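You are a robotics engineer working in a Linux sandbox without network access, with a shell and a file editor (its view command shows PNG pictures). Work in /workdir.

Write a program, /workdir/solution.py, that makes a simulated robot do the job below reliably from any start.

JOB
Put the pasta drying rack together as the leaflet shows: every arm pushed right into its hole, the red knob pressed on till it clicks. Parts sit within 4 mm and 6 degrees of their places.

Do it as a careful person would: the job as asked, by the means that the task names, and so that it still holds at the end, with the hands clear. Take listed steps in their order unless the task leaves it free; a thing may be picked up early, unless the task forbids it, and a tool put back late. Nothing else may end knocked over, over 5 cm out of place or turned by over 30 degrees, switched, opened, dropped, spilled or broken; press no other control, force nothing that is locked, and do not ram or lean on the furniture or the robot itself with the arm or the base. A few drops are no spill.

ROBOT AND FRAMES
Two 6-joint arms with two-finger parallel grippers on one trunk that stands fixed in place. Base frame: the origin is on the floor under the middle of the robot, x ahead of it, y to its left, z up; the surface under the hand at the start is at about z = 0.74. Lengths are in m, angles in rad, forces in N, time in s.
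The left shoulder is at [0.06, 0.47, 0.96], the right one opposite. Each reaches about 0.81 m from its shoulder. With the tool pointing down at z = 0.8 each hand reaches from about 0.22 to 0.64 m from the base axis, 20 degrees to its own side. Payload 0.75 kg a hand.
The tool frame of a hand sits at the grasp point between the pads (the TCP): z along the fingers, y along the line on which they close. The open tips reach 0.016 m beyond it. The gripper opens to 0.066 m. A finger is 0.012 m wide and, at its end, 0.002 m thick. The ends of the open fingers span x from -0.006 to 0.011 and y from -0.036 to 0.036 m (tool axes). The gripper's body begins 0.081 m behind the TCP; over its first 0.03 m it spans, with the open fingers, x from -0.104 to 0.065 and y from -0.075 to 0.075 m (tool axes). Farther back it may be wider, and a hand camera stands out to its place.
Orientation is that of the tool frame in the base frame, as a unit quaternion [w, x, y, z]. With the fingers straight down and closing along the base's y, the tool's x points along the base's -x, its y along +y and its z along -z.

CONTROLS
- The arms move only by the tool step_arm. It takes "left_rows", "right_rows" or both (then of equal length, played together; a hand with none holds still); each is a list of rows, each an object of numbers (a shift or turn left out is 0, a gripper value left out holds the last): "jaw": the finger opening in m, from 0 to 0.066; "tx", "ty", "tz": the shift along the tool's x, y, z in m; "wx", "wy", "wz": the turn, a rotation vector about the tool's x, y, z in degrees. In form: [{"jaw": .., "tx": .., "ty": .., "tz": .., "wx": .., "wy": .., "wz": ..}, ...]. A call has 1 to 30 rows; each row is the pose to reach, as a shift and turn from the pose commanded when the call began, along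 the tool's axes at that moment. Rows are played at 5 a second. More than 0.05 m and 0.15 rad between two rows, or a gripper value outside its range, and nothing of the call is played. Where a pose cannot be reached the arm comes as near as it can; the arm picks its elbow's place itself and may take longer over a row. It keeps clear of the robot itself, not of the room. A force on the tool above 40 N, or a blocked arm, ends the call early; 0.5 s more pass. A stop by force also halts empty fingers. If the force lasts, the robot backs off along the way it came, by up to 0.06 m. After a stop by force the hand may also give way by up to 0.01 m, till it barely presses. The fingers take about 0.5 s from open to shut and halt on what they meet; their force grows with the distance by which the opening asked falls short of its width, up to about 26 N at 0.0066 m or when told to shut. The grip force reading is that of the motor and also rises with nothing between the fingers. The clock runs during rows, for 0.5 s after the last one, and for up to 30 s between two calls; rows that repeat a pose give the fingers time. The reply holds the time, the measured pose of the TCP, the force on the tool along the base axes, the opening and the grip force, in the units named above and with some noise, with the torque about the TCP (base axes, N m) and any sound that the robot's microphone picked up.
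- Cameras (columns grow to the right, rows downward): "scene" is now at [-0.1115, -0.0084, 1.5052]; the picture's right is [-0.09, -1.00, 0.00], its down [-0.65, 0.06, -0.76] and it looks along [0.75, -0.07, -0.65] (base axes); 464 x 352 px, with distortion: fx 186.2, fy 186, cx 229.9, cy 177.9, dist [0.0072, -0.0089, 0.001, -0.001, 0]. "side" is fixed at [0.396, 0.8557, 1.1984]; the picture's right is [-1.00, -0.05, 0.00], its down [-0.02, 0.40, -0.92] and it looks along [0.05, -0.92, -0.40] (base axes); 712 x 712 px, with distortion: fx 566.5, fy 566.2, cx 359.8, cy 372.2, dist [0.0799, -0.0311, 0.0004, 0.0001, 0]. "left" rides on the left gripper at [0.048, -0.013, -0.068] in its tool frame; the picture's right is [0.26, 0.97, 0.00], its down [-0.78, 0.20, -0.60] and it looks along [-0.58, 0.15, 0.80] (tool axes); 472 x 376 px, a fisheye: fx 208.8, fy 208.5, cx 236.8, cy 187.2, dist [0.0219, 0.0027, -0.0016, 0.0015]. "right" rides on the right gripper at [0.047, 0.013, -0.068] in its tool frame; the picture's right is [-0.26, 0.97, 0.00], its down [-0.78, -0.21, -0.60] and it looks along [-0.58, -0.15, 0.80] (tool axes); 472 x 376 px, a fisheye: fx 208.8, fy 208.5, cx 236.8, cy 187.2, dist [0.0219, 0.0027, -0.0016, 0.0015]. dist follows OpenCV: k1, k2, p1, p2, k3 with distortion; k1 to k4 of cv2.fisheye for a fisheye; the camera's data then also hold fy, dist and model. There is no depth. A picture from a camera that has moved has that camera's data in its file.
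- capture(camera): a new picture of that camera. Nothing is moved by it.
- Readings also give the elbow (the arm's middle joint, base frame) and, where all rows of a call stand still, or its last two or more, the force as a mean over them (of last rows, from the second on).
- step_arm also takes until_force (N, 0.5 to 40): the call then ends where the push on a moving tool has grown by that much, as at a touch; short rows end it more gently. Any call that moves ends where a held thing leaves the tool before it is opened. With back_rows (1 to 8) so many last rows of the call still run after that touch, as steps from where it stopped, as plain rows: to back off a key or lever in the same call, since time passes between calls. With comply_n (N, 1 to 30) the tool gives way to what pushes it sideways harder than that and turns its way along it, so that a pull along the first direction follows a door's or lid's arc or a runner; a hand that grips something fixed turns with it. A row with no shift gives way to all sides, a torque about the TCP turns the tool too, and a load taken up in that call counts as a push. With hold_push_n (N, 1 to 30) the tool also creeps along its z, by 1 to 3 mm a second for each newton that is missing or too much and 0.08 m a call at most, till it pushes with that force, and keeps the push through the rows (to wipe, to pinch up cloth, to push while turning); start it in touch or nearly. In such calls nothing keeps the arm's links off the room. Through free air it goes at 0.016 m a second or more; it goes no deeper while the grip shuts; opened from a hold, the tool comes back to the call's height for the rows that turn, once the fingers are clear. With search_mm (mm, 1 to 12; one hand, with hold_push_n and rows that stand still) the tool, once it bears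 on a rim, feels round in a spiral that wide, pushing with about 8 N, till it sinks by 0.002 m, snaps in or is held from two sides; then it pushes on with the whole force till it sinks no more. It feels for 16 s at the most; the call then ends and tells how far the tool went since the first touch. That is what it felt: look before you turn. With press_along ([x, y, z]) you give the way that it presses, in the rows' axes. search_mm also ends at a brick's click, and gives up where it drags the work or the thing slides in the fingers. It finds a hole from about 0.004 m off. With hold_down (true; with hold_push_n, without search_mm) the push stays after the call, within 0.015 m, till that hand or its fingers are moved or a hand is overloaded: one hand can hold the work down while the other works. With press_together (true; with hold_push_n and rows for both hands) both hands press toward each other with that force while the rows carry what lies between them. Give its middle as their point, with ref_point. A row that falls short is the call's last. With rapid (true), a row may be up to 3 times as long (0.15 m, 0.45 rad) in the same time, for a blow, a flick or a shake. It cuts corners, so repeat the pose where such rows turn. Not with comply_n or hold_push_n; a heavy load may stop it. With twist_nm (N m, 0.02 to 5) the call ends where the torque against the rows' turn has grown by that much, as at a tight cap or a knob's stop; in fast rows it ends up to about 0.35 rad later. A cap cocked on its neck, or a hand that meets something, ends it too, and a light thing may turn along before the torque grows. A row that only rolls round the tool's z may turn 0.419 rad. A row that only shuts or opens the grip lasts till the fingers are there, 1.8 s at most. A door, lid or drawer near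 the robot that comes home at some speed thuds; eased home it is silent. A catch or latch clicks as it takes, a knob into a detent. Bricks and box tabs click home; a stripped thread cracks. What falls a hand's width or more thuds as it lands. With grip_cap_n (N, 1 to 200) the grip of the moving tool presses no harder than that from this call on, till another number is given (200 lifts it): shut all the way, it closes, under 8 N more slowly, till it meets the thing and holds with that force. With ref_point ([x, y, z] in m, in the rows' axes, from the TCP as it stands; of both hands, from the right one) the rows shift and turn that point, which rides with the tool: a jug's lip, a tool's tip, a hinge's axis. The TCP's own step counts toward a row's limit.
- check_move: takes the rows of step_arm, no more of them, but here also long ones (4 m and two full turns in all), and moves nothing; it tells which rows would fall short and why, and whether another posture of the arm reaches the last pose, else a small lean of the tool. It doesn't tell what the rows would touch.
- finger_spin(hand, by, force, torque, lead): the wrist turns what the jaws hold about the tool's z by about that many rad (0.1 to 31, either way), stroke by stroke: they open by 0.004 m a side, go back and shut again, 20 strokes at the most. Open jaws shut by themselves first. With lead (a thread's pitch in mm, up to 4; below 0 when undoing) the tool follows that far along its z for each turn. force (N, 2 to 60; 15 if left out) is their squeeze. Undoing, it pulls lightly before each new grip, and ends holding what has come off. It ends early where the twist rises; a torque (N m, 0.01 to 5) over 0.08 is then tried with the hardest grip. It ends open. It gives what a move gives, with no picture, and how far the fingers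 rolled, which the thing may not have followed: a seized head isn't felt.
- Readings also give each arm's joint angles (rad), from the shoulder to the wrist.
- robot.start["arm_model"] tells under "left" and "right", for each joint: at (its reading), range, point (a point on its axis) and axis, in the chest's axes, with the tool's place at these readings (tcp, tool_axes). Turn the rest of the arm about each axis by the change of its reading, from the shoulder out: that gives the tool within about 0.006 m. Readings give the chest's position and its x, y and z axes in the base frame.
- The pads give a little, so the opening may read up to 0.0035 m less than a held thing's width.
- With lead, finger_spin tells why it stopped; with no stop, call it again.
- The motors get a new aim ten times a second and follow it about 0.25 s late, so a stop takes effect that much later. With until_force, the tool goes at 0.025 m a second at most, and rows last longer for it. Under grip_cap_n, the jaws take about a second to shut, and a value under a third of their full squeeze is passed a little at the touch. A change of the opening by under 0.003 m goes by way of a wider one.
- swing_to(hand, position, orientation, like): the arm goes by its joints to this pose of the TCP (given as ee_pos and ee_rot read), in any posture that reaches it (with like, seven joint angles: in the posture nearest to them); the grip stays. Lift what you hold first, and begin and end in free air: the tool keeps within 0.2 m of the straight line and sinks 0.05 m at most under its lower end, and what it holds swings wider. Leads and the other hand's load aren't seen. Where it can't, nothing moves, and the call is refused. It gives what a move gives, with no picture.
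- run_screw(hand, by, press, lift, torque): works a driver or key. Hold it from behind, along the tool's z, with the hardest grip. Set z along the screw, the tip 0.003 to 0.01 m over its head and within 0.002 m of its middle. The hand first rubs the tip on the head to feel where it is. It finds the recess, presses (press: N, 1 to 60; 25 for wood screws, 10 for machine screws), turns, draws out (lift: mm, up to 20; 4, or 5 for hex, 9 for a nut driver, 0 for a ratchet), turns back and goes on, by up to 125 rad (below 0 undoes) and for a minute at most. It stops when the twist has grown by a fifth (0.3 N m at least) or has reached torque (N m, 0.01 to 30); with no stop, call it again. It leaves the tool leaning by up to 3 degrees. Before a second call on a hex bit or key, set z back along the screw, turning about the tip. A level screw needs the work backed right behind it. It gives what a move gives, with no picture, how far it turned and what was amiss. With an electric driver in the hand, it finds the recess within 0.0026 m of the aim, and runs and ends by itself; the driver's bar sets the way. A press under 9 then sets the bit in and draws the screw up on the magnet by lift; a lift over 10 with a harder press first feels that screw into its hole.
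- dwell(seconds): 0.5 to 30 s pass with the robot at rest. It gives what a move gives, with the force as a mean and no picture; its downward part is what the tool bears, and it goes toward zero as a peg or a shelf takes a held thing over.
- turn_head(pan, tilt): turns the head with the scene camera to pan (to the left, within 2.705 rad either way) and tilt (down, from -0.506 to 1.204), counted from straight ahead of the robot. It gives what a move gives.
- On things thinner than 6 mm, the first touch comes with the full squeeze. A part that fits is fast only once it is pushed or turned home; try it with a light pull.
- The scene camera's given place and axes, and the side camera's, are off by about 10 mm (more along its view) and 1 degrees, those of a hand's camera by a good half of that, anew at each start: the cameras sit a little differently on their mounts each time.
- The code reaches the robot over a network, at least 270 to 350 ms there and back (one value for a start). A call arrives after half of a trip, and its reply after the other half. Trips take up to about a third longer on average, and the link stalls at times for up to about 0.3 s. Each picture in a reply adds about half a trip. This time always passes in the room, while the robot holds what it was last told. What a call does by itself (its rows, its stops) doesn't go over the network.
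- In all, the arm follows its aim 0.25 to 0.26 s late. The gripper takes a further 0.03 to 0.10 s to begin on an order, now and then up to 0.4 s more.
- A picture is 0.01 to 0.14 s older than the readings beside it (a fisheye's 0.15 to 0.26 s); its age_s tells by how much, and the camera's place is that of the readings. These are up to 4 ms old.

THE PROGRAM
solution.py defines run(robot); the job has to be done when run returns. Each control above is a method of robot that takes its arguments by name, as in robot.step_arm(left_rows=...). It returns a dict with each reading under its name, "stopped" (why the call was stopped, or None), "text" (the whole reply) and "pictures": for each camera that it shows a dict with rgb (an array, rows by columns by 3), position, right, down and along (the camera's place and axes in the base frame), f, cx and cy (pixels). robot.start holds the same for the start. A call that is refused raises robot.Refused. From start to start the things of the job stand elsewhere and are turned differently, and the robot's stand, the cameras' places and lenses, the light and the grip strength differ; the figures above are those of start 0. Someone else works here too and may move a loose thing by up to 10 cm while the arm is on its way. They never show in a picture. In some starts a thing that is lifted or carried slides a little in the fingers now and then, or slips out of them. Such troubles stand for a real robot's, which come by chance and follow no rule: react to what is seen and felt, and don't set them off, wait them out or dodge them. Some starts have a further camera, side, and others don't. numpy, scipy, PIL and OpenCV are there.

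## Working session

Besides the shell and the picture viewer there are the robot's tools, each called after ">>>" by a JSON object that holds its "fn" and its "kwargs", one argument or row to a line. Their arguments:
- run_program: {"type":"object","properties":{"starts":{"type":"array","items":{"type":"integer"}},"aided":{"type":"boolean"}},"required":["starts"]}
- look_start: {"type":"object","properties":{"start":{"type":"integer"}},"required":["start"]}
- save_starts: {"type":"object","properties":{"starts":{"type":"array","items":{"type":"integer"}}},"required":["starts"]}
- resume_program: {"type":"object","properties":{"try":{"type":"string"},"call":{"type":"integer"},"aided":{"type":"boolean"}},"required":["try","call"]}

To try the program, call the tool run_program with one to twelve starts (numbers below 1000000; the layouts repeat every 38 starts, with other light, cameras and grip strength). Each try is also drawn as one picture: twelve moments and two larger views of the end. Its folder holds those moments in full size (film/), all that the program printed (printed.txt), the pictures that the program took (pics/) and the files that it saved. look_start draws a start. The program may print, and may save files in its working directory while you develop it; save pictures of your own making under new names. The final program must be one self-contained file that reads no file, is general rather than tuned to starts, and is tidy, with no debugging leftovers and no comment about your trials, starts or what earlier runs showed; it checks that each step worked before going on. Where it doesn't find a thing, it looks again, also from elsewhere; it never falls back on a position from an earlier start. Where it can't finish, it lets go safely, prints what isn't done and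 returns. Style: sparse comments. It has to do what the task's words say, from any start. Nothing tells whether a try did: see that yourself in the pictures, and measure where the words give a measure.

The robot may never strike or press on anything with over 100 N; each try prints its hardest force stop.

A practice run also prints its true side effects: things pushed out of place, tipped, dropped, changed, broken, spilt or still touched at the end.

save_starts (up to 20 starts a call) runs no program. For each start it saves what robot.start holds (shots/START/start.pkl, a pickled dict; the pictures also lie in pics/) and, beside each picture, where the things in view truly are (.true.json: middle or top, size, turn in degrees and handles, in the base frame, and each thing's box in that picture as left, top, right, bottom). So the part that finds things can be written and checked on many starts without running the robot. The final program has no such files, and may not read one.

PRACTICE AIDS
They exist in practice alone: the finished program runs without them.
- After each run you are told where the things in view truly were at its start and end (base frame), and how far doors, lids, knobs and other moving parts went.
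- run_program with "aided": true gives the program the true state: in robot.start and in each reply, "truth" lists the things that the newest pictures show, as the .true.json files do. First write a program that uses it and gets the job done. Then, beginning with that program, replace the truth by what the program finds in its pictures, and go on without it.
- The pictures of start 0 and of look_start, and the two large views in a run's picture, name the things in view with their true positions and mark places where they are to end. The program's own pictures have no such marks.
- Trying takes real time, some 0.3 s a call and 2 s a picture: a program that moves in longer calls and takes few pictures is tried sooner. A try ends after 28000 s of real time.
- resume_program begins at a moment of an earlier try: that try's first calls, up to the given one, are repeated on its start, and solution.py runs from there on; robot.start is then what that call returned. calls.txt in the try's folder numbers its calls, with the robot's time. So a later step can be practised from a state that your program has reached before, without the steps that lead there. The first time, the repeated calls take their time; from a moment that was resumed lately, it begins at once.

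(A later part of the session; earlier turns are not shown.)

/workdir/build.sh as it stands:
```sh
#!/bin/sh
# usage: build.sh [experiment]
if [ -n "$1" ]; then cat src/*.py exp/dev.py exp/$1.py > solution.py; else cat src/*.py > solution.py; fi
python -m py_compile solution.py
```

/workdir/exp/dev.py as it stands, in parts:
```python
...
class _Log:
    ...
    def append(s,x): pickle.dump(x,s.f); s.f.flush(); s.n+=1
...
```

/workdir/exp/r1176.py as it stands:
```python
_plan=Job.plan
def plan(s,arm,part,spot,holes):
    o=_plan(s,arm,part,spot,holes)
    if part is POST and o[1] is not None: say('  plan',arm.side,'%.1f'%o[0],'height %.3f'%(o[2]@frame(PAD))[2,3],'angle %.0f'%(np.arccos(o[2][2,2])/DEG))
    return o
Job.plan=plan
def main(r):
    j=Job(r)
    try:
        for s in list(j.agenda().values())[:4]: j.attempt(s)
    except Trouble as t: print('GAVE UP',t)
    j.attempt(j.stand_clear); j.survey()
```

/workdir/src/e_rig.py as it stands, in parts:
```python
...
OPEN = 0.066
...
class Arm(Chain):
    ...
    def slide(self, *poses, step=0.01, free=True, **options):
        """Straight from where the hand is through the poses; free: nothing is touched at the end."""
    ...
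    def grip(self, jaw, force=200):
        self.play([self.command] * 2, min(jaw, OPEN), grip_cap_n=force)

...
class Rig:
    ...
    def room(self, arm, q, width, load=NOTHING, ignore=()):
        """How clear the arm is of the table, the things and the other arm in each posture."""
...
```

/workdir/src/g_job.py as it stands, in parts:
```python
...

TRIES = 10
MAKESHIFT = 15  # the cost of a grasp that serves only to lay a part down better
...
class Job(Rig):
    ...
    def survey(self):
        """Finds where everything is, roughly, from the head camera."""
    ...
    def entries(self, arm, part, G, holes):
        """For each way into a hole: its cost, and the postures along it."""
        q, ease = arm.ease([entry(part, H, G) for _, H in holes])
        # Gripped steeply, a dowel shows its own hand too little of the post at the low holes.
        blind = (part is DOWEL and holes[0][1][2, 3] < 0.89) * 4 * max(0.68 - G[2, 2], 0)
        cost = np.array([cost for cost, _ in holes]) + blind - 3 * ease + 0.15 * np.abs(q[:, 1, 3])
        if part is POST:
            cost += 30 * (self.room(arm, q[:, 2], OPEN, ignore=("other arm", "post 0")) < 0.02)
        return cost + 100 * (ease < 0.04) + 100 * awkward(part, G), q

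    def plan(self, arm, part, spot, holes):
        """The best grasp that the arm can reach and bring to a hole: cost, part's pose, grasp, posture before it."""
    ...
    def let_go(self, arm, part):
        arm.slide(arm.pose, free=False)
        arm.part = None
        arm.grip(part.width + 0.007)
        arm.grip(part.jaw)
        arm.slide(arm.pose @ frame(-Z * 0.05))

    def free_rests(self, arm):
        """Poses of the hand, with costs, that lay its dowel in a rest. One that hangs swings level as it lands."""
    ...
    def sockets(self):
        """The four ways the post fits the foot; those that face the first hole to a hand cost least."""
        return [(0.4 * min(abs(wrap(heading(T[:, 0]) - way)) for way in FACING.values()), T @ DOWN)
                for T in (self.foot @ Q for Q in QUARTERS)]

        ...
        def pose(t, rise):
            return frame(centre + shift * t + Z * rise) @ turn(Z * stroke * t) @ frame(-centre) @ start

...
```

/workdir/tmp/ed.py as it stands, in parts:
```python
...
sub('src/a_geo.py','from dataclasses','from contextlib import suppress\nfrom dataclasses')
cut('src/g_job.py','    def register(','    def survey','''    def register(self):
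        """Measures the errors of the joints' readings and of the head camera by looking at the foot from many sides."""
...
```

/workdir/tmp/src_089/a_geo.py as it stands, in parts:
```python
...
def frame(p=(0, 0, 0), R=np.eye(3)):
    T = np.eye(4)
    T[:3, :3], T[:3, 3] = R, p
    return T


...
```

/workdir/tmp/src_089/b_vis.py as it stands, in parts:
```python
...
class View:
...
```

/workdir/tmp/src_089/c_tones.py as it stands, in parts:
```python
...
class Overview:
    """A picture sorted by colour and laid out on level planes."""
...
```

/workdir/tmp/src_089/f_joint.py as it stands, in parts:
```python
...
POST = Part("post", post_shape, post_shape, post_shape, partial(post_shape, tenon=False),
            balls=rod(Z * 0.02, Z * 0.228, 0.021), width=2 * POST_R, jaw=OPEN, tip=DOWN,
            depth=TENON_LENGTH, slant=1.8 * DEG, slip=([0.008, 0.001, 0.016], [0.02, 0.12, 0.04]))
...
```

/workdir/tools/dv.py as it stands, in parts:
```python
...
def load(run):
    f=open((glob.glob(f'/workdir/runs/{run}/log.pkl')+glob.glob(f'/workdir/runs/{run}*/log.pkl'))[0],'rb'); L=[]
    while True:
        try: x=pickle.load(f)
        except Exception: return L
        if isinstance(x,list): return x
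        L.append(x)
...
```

```bash
cd /workdir && grep -n "TROUBLE\|plan\|PUT\|DROP\|STEP\|GAVE\|SURVEY" runs/093_start1193/dev.txt | head -30; sed -n 45,72p runs/093_start1187/dev.txt; sed -n 72,100p runs/093_start1187/calls.txt | cut -c1-120
```

```text
1:   0 STEP prepare ()
2:   9 STEP g ()
3:  11 SURVEY t=16 real=39 foot [0.512 0.064] [([0.479, 0.022, 0.753], 157.0, 0)] {'post': 2, 'arm': 8, 'knob': 1, 'stray arm': 0} {}
26:  37 STEP place_foot ()
27:  38 SURVEY t=63 real=123 foot [0.484 0.02 ] [([0.479, 0.022, 0.753], 157.0, 0)] {'post': 2, 'arm': 8, 'knob': 1, 'stray arm': 0} {}
29:  38 STEP set_post ()
30:  39 SURVEY t=63 real=126 foot [0.484 0.02 ] [([0.479, 0.022, 0.753], 157.0, 0)] {'post': 2, 'arm': 8, 'knob': 1, 'stray arm': 0} {}
32:  39   plan left -1.5 height 0.202 angle 125
33:  39   plan left -1.5 height 0.202 angle 125
35:  42   plan left -1.6 height 0.202 angle 145
40:  56 DROP at [0.6145 0.2672 1.0723]
42:  59 TROUBLE Trouble('dropped') [('set_post', 1789), ('g', 2075), ('before_bring', 2145)]
44:  64 SURVEY t=105 real=189 foot [0.484 0.02 ] [([0.479, 0.022, 0.753], 157.0, 0)] {'post': 1, 'arm': 8, 'knob': 1, 'stray arm': 0} {}
47:  64   plan left -0.4 height 0.152 angle 135
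48:  64   plan left -0.4 height 0.152 angle 135
50:  68   plan left 32.9 height 0.038 angle 60
52:  72   plan left 32.9 height 0.038 angle 60
54:  74   plan left 32.9 height 0.038 angle 60
57:  87 TROUBLE Trouble('the post lies too far off') [('set_post', 1788), ('fetch_any', 1643), ('fetch', 1623)]
59:  93 SURVEY t=155 real=254 foot [0.484 0.02 ] [([0.479, 0.022, 0.753], 157.0, 0)] {'post': 1, 'arm': 8, 'knob': 1, 'stray arm': 0} {}
62:  93   plan left -0.6 height 0.152 angle 125
63:  93   plan left -0.6 height 0.152 angle 125
65:  96   plan left 1.2 height 0.148 angle 60
71: 112 TROUBLE Stuck("the post can't be brought to its hole like this") [('set_post', 1789), ('g', 2076), ('bring', 1704)]
73: 121 PUT BACK
75: 124 SURVEY t=208 real=338 foot [0.484 0.02 ] [([0.479, 0.022, 0.753], 157.0, 0)] {'post': 1, 'arm': 8, 'knob': 1, 'stray arm': 0} {}
78: 124   plan left -0.4 height 0.152 angle 125
79: 124   plan left -0.4 height 0.152 angle 125
81: 127   plan left 1.5 height 0.148 angle 60
107: 169 TROUBLE Trouble('the left arm was stopped: stopped in row 6 (left hand): the arm was blocked (forearm on something outside); the commanded pose is now the measured one') [('set_post', 1794), ('let_go', 1651), ('slide', 892), ('play', 852)]
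  73 DROP at [0.4453 0.0905 1.0945]
  74 NOTE step_arm ['heard: thud']
  76 TROUBLE Trouble('dropped') [('set_post', 1789), ('g', 2075), ('before_bring', 2145)]
  81 MOVED rack post [0.442 0.303 0.909] [0.599 0.004 0.777] 99
  81 SURVEY t=145 real=226 foot [0.468 0.068] [([0.473, 0.065, 0.753], 137.0, 0)] {'post': 1, 'arm': 8, 'knob': 1, 'stray arm': 0} {}
  81   STRAYS [] [('post', [0.599, 0.004, 0.777], 47.0)]
  81   place [0.38 0.15] [0.468 0.068]
  85    see foot 0.71 1 [ 5.  -6.5  0.8 -0.2  0.6 -4.4]
  85     foot [0.4766 0.0691] 47 [([0.473, 0.065, 0.753], 137.0, 0)]
  95 MOVED rack foot [0.473 0.065 0.753] [0.392 0.155 0.753] 0
  95 MOVED rack post [0.599 0.004 0.777] [0.548 0.    0.76 ] 90
  95 SURVEY t=175 real=261 foot [0.392 0.152] [([0.392, 0.155, 0.753], 134.0, 0)] {'post': 1, 'arm': 8, 'knob': 1, 'stray arm': 0} {}
  95   STRAYS [] [('post', [0.548, 0.0, 0.76], -121.0)]
  95   place [0.38 0.15] [0.392 0.152]
  95   plan left -1.3 height 0.152 angle 125
  95   plan left -1.3 height 0.152 angle 125
  98    see post 0.82 1 [ -1.5 -23.6  -3.   -4.6   1.3  -0.5]
  98   plan left 1.4 height 0.118 angle 60
 102    see post 0.79 0 [-1.1 -1.6 -3.  -0.2  0.9 -0. ]
 103    see post 0.81 0 [-0.7 -1.2 -4.2  0.   0.8 -0.1]
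 109   gripped left post 0.0387 [-0.4  0.  -1.1  0.2 -0.1  0. ]
 111 MOVED rack post [0.548 0.    0.76 ] [0.548 0.001 0.806] 90
 111    see held post 0.74 12 [-14.6 -11.6  64.9  -8.7  10.2   0.6]
 111 TROUBLE Stuck("the post can't be brought to its hole like this") [('set_post', 1789), ('g', 2076), ('bring', 1704)]
 114 MOVED rack post [0.548 0.001 0.806] [0.539 0.015 0.86 ] 90
 114    see held post 0.81 2 [-1.7 -0.9 35.  -0.5  0.9  0.2]
 117 SURVEY t=220 real=343 foot [0.392 0.152] [([0.392, 0.155, 0.753], 134.0, 0)] {'post': 0, 'arm': 8, 'knob': 1, 'stray arm': 0} {}
 117   place [0.46 0.06] [0.392 0.152]
72 133.4 s swing_to
73 134.9 s step_arm
74 136.4 s step_arm
75 138.1 s step_arm
76 139.6 s step_arm
77 141.1 s step_arm
78 142.4 s step_arm
79 144.0 s swing_to
80 145.5 s swing_to
81 145.9 s capture
82 150.0 s swing_to
83 151.9 s swing_to
84 154.2 s step_arm
85 154.6 s capture
86 157.6 s step_arm
87 159.6 s step_arm
88 160.8 s step_arm
89 162.4 s step_arm
90 168.1 s step_arm
91 170.4 s step_arm
92 172.1 s step_arm
93 173.8 s swing_to
94 175.4 s swing_to
95 175.8 s capture
96 180.1 s swing_to
97 182.3 s swing_to
98 182.6 s capture
99 187.9 s swing_to
100 190.1 s swing_to
```

>>> {"fn": "resume_program", "kwargs": {
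  "try": "093_start1187",
  "call": 95,
  "aided": true
}}

```text
start 1187: the program ran to its end; ended at 779 s after 281 calls; force stops 0; side effects: none; picture: runs/094_start1187/film.png
truly, at the start (base frame, m): rack foot middle [0.558, 0.087, 0.753], turned 136.0 degrees; rack post middle [0.444, 0.302, 0.862], turned -50.0 degrees; drying arm middle [0.349, 0.43, 0.77], turned -90.0 degrees; drying arm middle [0.363, -0.166, 0.77], turned -92.0 degrees; drying arm middle [0.397, 0.43, 0.77], turned -90.0 degrees; drying arm middle [0.411, -0.167, 0.77], turned -92.0 degrees; drying arm middle [0.445, 0.43, 0.77], turned -90.0 degrees; drying arm middle [0.459, -0.169, 0.77], turned -92.0 degrees; drying arm middle [0.493, 0.43, 0.77], turned -90.0 degrees; drying arm middle [0.507, -0.17, 0.77], turned -92.0 degrees; top knob middle [0.636, -0.175, 0.773], turned -118.0 degrees; drying board middle [0.487, -0.169, 0.754], turned -92.0 degrees; drying board middle [0.475, 0.43, 0.756], turned -90.0 degrees
truly, at the end (base frame, m): rack foot middle [0.392, 0.155, 0.753], turned 134.0 degrees; rack post middle [0.541, 0.009, 0.76], turned -120.0 degrees; drying arm middle [0.349, 0.43, 0.77], turned -90.0 degrees; drying arm middle [0.363, -0.166, 0.77], turned -92.0 degrees; drying arm middle [0.397, 0.43, 0.77], turned -90.0 degrees; drying arm middle [0.411, -0.167, 0.77], turned -92.0 degrees; drying arm middle [0.445, 0.43, 0.77], turned -90.0 degrees; drying arm middle [0.459, -0.169, 0.77], turned -92.0 degrees; drying arm middle [0.493, 0.43, 0.77], turned -90.0 degrees; drying arm middle [0.507, -0.17, 0.77], turned -92.0 degrees; top knob middle [0.636, -0.175, 0.773], turned -118.0 degrees; drying board middle [0.475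, 0.43, 0.756], turned -90.0 degrees
GAVE UP the post wasn't seen where it should be
```

>>> {"fn": "resume_program", "kwargs": {
  "try": "093_start1193",
  "call": 93,
  "aided": true
}}

```text
start 1193: the program ran to its end; ended at 642 s after 268 calls; force stops 0; side effects: none; picture: runs/095_start1193/film.png
truly, at the start (base frame, m): rack foot middle [0.479, 0.022, 0.753], turned 157.0 degrees; rack post middle [0.612, 0.259, 0.862], turned 71.0 degrees; drying arm middle [0.282, 0.263, 0.77], turned -89.0 degrees; drying arm middle [0.283, -0.27, 0.77], turned -103.0 degrees; drying arm middle [0.33, 0.264, 0.77], turned -89.0 degrees; drying arm middle [0.33, -0.28, 0.77], turned -103.0 degrees; drying arm middle [0.378, 0.265, 0.77], turned -89.0 degrees; drying arm middle [0.377, -0.291, 0.77], turned -103.0 degrees; drying arm middle [0.426, 0.266, 0.77], turned -89.0 degrees; drying arm middle [0.424, -0.302, 0.77], turned -103.0 degrees; top knob middle [0.521, -0.386, 0.773], turned 158.0 degrees; drying board middle [0.408, 0.265, 0.756], turned -89.0 degrees; drying board middle [0.404, -0.297, 0.754], turned -103.0 degrees
truly, at the end (base frame, m): rack foot middle [0.479, 0.022, 0.753], turned 157.0 degrees; rack post middle [0.671, 0.286, 0.76], turned 69.0 degrees; drying arm middle [0.274, 0.261, 0.77], turned -88.0 degrees; drying arm middle [0.283, -0.27, 0.77], turned -103.0 degrees; drying arm middle [0.322, 0.263, 0.77], turned -88.0 degrees; drying arm middle [0.33, -0.28, 0.77], turned -103.0 degrees; drying arm middle [0.37, 0.265, 0.77], turned -88.0 degrees; drying arm middle [0.377, -0.291, 0.77], turned -103.0 degrees; drying arm middle [0.418, 0.267, 0.77], turned -88.0 degrees; drying arm middle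 [0.424, -0.302, 0.77], turned -103.0 degrees; top knob middle [0.521, -0.386, 0.773], turned 158.0 degrees; drying board middle [0.404, -0.297, 0.754], turned -103.0 degrees; drying board middle [0.4, 0.266, 0.756], turned -88.0 degrees
GAVE UP the post lies too far off
```

```bash
cd /workdir; grep -v "place\|STRAYS\|foot \[" runs/094_start1187/dev.txt | cut -c1-170 | sed -n 20,110p; echo; grep "TROUBLE\|plan\|PUT\|MOVED" runs/095_start1193/dev.txt | cut -c1-150
```

```text
  43    see post 0.82 0 [-1.  -1.3 -5.6 -0.1  0.9  0. ]
  43   plan left 15.6 height 0.148 angle 45
  45    see post 0.59 9 [-37.3  16.1  48.4  15.2   3.7  -0.1]
  45   plan left 32.8 height 0.038 angle 45
  48    see post 0.49 4 [ 4.4  4.3  3.1  0.3 -4.4 -1.9]
  48 TROUBLE Unseen("the post wasn't seen where it should be") [('set_post', 1790), ('fetch_any', 1645), ('fetch', 1617), ('g', 2078), ('close_on', 1581), ('locate', 2097
  54   plan left -1.3 height 0.152 angle 125
  54   plan left -1.3 height 0.152 angle 125
  57    see post 0.86 1 [ -1.6 -22.7  -2.7  -4.9   1.   -0.4]
  57   plan left 15.7 height 0.148 angle 45
  61    see post 0.75 1 [-0.3 -1.6 24.4 -0.2  0.9  0. ]
  61   plan left 16.4 height 0.118 angle 45
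  63    see post 0.53 7 [ 28.   31.5  16.5  -1.6 -15.6  -0.2]
  63 TROUBLE Unseen("the post wasn't seen where it should be") [('set_post', 1790), ('fetch_any', 1645), ('fetch', 1604), ('g', 2078), ('recognise', 1515), ('locate', 209
  76   seek post 1
  76   plan left -1.0 height 0.152 angle 125
  76   plan left -1.0 height 0.152 angle 125
  79    see post 0.81 0 [ 0.  -0.1  7.3  0.  -0.2  0. ]
  79   plan left 15.9 height 0.148 angle 45
  83    see post 0.86 0 [-1.7 -1.  -7.3 -0.2  1.4 -0. ]
  83   plan left 15.8 height 0.148 angle 45
  85    see post 0.39 8 [-41.9  12.3 -22.2 -13.9   0.6   0.6]
  85 TROUBLE Unseen("the post wasn't seen where it should be") [('set_post', 1790), ('fetch_any', 1645), ('fetch', 1604), ('g', 2078), ('recognise', 1515), ('locate', 209
 100   seek post 1
 100   plan left -1.1 height 0.152 angle 125
 100   plan left -1.1 height 0.152 angle 125
 103    see post 0.83 0 [-1.8 -0.1  8.   0.1  1.5 -0. ]
 103   plan left 16.0 height 0.148 angle 45
 107    see post 0.82 0 [-1.3 -1.4 -6.4  0.2  0.9  0. ]
 107   plan left -1.2 height 0.152 angle 125
 111    see post 0.92 0 [ 1.4 -2.  -5.8 -0.8 -0.6 -0. ]
 111   plan left 15.9 height 0.148 angle 45
 116    see post 0.83 1 [-3.3 -0.8 -4.2 -0.4  1.3  0.3]
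 122   gripped left post 0.039 [ 0.2  0.  -1.2  0.2  0.1  0.1]
 127 TROUBLE Trouble('the post lies too far off') [('set_post', 1790), ('fetch_any', 1645), ('fetch', 1625)]
 141   seek post 1
 141   plan left -0.9 height 0.152 angle 125
 141   plan left -0.9 height 0.152 angle 125
 144    see post 0.78 0 [-3.2 -2.7  5.7 -0.8  3.  -0.1]
 144   plan left 15.9 height 0.148 angle 45
 148    see post 0.35 8 [-50.1   3.2 -27.9 -12.7  -1.2   0.5]
 148 TROUBLE Unseen("the post wasn't seen where it should be") [('set_post', 1790), ('fetch_any', 1645), ('fetch', 1604), ('g', 2078), ('recognise', 1515), ('locate', 209
 156   plan left -1.1 height 0.152 angle 125
 156   plan left -1.1 height 0.152 angle 125
 159    see post 0.81 1 [ -3.  -20.3  -8.5  -5.6   2.4  -0.3]
 159   plan left 15.8 height 0.148 angle 45
 163    see post 0.32 8 [-53.5   5.2 -12.8 -14.    0.7   0.6]
 163 TROUBLE Unseen("the post wasn't seen where it should be") [('set_post', 1790), ('fetch_any', 1645), ('fetch', 1604), ('g', 2078), ('recognise', 1515), ('locate', 209
 170   plan left -1.2 height 0.152 angle 125
 170   plan left -1.2 height 0.152 angle 125
 173    see post 0.79 1 [ -2.4 -22.3  -7.6  -5.9   2.   -0.3]
 173   plan left 15.9 height 0.148 angle 45
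 177    see post 0.78 0 [-1.5 -1.9 18.8 -0.1  1.1  0. ]
 177   plan left -0.9 height 0.152 angle 125
 181    see post 0.87 0 [-0.2 -1.9 20.4 -0.9  0.2 -0. ]
 181   plan left 15.9 height 0.148 angle 45
 186    see post 0.81 0 [-3.1 -0.5 -3.1  0.   1.1  0.3]
 192   gripped left post 0.039 [ 0.1 -0.  -0.9  0.2 -0.   0.3]
 197 TROUBLE Trouble('the post lies too far off') [('set_post', 1790), ('fetch_any', 1645), ('fetch', 1625)]
 203   plan left -1.2 height 0.152 angle 125
 203   plan left -1.2 height 0.152 angle 125
 206    see post 0.79 1 [ -2.8 -22.9  -6.9  -5.9   2.3  -0.3]
 206   plan left 15.9 height 0.148 angle 60
 210    see post 0.79 0 [-1.6  0.3 -6.   0.3  0.7 -0. ]
 211    see post 0.79 0 [-2.  -0.3 -3.5  0.2  0.8  0.1]
 220   gripped left post 0.0391 [-1.4  0.  -0.6  0.2 -0.1  0.1]
 225 TROUBLE Trouble('the post lies too far off') [('set_post', 1790), ('fetch_any', 1645), ('fetch', 1625)]
 230   plan left -1.3 height 0.152 angle 125
 230   plan left -1.3 height 0.152 angle 125
 233    see post 0.82 1 [ -2.2 -22.7  -5.2  -5.9   1.6  -0.3]
 233   plan left 15.7 height 0.148 angle 45
 237    see post 0.57 7 [ -6.5 -40.9  -1.   -7.4  13.8  -0.2]
 237   plan left 16.2 height 0.118 angle 45
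 239    see post 0.65 4 [-11.2  11.9  34.3   6.9   5.7  -0. ]
 239    see post 0.58 0 [ 0.1 -0.   0.6 -0.  -0.   1.2]
 239   plan left 41.0 height 0.038 angle 45
 242    see post 0.70 6 [ 8.1 -8.2  3.6 -1.  -3.4 -1.3]
 254 TROUBLE Trouble('the fingers missed the post') [('set_post', 1790), ('fetch_any', 1645), ('fetch', 1617), ('g', 2078), ('close_on', 1594)]
 267   seek post 1
 267   plan left -1.0 height 0.152 angle 125
 267   plan left -1.0 height 0.152 angle 125
 270    see post 0.79 0 [-3.6  0.2  6.7 -0.8  3.1  0. ]
 270   plan left 15.8 height 0.148 angle 45
 274    see post 0.34 7 [  6.7 -39.7  11.6 -10.6  12.   -0.3]
 274 TROUBLE Unseen("the post wasn't seen where it should be") [('set_post', 1790), ('fetch_any', 1645), ('fetch', 1604), ('g', 2078), ('recognise', 1515), ('locate', 209
 277 STEP stand_clear ()
 281 END real=732 {'step_arm': 100, 'capture': 71, 'turn_head': 25, 'swing_to': 215}

  36   plan left -0.9 height 0.152 angle 125
  36   plan left -0.9 height 0.152 angle 125
  39   plan left 15.5 height 0.148 angle 60
  55 TROUBLE Trouble('the post lies too far off') [('set_post', 1790), ('fetch_any', 1645), ('fetch', 1625)]
  60   plan left -1.3 height 0.152 angle 125
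  60   plan left -1.3 height 0.152 angle 125
  63   plan left 15.4 height 0.148 angle 60
  67 MOVED rack post [0.669 0.26  0.762] [0.727 0.273 0.76 ] 90
  67 TROUBLE Unseen("the post wasn't seen where it should be") [('set_post', 1790), ('fetch_any', 1645), ('fetch', 1604), ('g', 2078), ('recognise', 1
  73   plan left -0.6 height 0.152 angle 135
  73   plan left -0.6 height 0.152 angle 135
  76   plan left 16.7 height 0.103 angle 60
  92 TROUBLE Trouble('the post lies too far off') [('set_post', 1790), ('fetch_any', 1645), ('fetch', 1625)]
  97 MOVED rack post [0.726 0.268 0.76 ] [0.678 0.281 0.76 ] 90
  97   plan left -1.0 height 0.152 angle 125
  97   plan left -1.0 height 0.152 angle 125
 100   plan left 15.8 height 0.148 angle 60
 116 TROUBLE Trouble('the post lies too far off') [('set_post', 1790), ('fetch_any', 1645), ('fetch', 1625)]
 121   plan left -0.6 height 0.152 angle 125
 121   plan left -0.6 height 0.152 angle 125
 124   plan left 15.6 height 0.148 angle 60
 140 TROUBLE Trouble('the post lies too far off') [('set_post', 1790), ('fetch_any', 1645), ('fetch', 1625)]
 145   plan left -0.8 height 0.152 angle 125
 145   plan left -0.8 height 0.152 angle 125
 148   plan left 15.7 height 0.148 angle 60
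 164 TROUBLE Trouble('the post lies too far off') [('set_post', 1790), ('fetch_any', 1645), ('fetch', 1625)]
 169   plan left -1.1 height 0.152 angle 125
 169   plan left -1.1 height 0.152 angle 125
 172   plan left 15.6 height 0.148 angle 60
 188 TROUBLE Trouble('the post lies too far off') [('set_post', 1790), ('fetch_any', 1645), ('fetch', 1625)]
 193   plan left -0.9 height 0.152 angle 125
 193   plan left -0.9 height 0.152 angle 125
 196   plan left 15.3 height 0.148 angle 60
 215 TROUBLE Trouble('the post lies too far off') [('set_post', 1790), ('fetch_any', 1645), ('fetch', 1625)]
 220   plan left -1.3 height 0.152 angle 125
 220   plan left -1.3 height 0.152 angle 125
 223   plan left 15.3 height 0.148 angle 60
 239 TROUBLE Trouble('the post lies too far off') [('set_post', 1790), ('fetch_any', 1645), ('fetch', 1625)]
 244   plan left -1.0 height 0.152 angle 125
 244   plan left -1.0 height 0.152 angle 125
 247   plan left 15.6 height 0.148 angle 60
 263 TROUBLE Trouble('the post lies too far off') [('set_post', 1790), ('fetch_any', 1645), ('fetch', 1625)]
```

```bash
cd /workdir && python3 - <<'E'
p='src/g_job.py'; s=open(p).read()
s=s.replace("""            cost += 30 * (self.room(arm, q[:, 2], OPEN, ignore=("other arm", "post 0")) < 0.02)
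""","""            cost += 300 * (0.02 - self.room(arm, q[:, 2], OPEN, ignore=("other arm", "post 0"))).clip(0)
""")
s=s.replace("""        arm.grip(part.jaw)
        arm.slide(arm.pose @ frame(-Z * 0.05))
""","""        arm.grip(part.jaw)
        back = -0.05 * arm.pose[:3, 2]
        arm.slide(frame(back.clip([-1, -1, 0])) @ arm.pose)
""")
open(p,'w').write(s)
E
sed -i 's/^TRIES = 10/TRIES = 10/' src/g_job.py
cat > exp/r1193.py <<'E'
TRIES=4
E
cat exp/r1176.py >> exp/r1193.py; ./build.sh r1193
cat > tmp/r20.py <<'E'
exec(open('tools/dv.py').read())
# standing-post plans: does the clearance term ever bite?
import os
runs=sorted(glob.glob('/workdir/runs/093_start*'))
for r in runs:
    name=os.path.basename(r)
    L=load(name); S=pickle.load(open(r+'/states.pkl','rb'))
    k=[k for k in S if pickle.loads(S[k])[0]=='set_post'][0]
    nm,a,st=pickle.loads(S[k])
    class R: start=L[0][2]; Refused=Exception
    j=Job(R); arms=st.pop('arms'); j.__dict__.update(st)
    for arm,d in zip(j.arms,arms): arm.__dict__.update(d)
    j.park=lambda *a:None
    c=[i for i in range(k,len(L)) if L[i][0]=='capture' and 'scene' in L[i][2]['pictures']][0]
    j.state=[L[i][2] for i in range(c+1) if 'left_ee_pos' in L[i][2]][-1]
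    def ov(pan=0):
        v=View(L[c][2]['pictures']['scene']); v.pose=frame(j.skew)@v.pose; return Overview(v)
    j.overview=ov; j.survey()
    out=[]
    for arm in j.arms:
        cost,T,G,q=j.plan(arm,POST,j.spots[POST][0],j.sockets())
        if cost<50:
            cs,qs=j.entries(arm,POST,G,j.sockets()); out.append((arm.side,round(cost,1),j.room(arm,qs[:,2],OPEN,ignore=('other arm','post 0')).round(3)[cs.argmin()]))
    print(name,out,flush=True)
E
timeout 300 python3 tmp/r20.py
```

```text
093_start1185 [('left', np.float64(-1.6), np.float64(0.103))]
093_start1186 [('left', np.float64(-1.3), np.float64(0.095))]
093_start1187 [('left', np.float64(-1.8), np.float64(0.113))]
093_start1188 [('left', np.float64(-1.4), np.float64(0.099)), ('right', np.float64(0.1), np.float64(0.058))]
093_start1189 [('left', np.float64(-1.7), np.float64(0.105))]
093_start1190 [('left', np.float64(-1.7), np.float64(0.099)), ('right', np.float64(-1.5), np.float64(0.095))]
093_start1191 [('left', np.float64(-1.5), np.float64(0.089))]
093_start1192 [('left', np.float64(-1.5), np.float64(0.097)), ('right', np.float64(0.6), np.float64(0.094))]
093_start1193 [('left', np.float64(-1.5), np.float64(0.094))]
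093_start1194 [('left', np.float64(-1.8), np.float64(0.098)), ('right', np.float64(-1.4), np.float64(0.085))]
093_start1195 [('left', np.float64(-1.9), np.float64(0.099)), ('right', np.float64(-1.0), np.float64(0.052))]
093_start1196 [('left', np.float64(-1.9), np.float64(0.113)), ('right', np.float64(0.5), np.float64(0.035))]
```

>>> {"fn": "resume_program", "kwargs": {
  "try": "093_start1193",
  "call": 93,
  "aided": true
}}

```text
start 1193: the program ran to its end; ended at 326 s after 91 calls; force stops 0; side effects: none; picture: runs/096_start1193/film.png
truly, at the start (base frame, m): rack foot middle [0.479, 0.022, 0.753], turned 157.0 degrees; rack post middle [0.612, 0.259, 0.862], turned 71.0 degrees; drying arm middle [0.282, 0.263, 0.77], turned -89.0 degrees; drying arm middle [0.283, -0.27, 0.77], turned -103.0 degrees; drying arm middle [0.33, 0.264, 0.77], turned -89.0 degrees; drying arm middle [0.33, -0.28, 0.77], turned -103.0 degrees; drying arm middle [0.378, 0.265, 0.77], turned -89.0 degrees; drying arm middle [0.377, -0.291, 0.77], turned -103.0 degrees; drying arm middle [0.426, 0.266, 0.77], turned -89.0 degrees; drying arm middle [0.424, -0.302, 0.77], turned -103.0 degrees; top knob middle [0.521, -0.386, 0.773], turned 158.0 degrees; drying board middle [0.408, 0.265, 0.756], turned -89.0 degrees; drying board middle [0.404, -0.297, 0.754], turned -103.0 degrees
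truly, at the end (base frame, m): rack foot middle [0.479, 0.022, 0.753], turned 157.0 degrees; rack post middle [0.48, 0.022, 0.867], turned 67.0 degrees; drying arm middle [0.281, 0.263, 0.77], turned -89.0 degrees; drying arm middle [0.283, -0.27, 0.77], turned -103.0 degrees; drying arm middle [0.329, 0.264, 0.77], turned -89.0 degrees; drying arm middle [0.33, -0.28, 0.77], turned -103.0 degrees; drying arm middle [0.377, 0.265, 0.77], turned -89.0 degrees; drying arm middle [0.377, -0.291, 0.77], turned -103.0 degrees; drying arm middle [0.425, 0.266, 0.77], turned -89.0 degrees; drying arm middle [0.424, -0.302, 0.77], turned -103.0 degrees; top knob middle [0.521, -0.386, 0.773], turned 158.0 degrees; drying board middle [0.404, -0.297, 0.754], turned -103.0 degrees; drying board middle [0.407, 0.265, 0.756], turned -89.0 degrees
```

```bash
cd /workdir && grep "TROUBLE\|plan\|PUT\|NOTE" runs/096_start1193/dev.txt | cut -c1-150; ./build.sh && python3 tools/lint.py; awk 'length>120' solution.py | wc -l; wc -l solution.py; grep -n "truth\|pickle\|open(" solution.py; cp solution.py tmp/solution_097.py; rm -rf tmp/src_097; cp -r src tmp/src_097
```

```text
  36   plan left -1.1 height 0.152 angle 125
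  36   plan left -1.1 height 0.152 angle 125
  39   plan left 4.9 height 0.148 angle 60
unused def run
0
2032 solution.py
```

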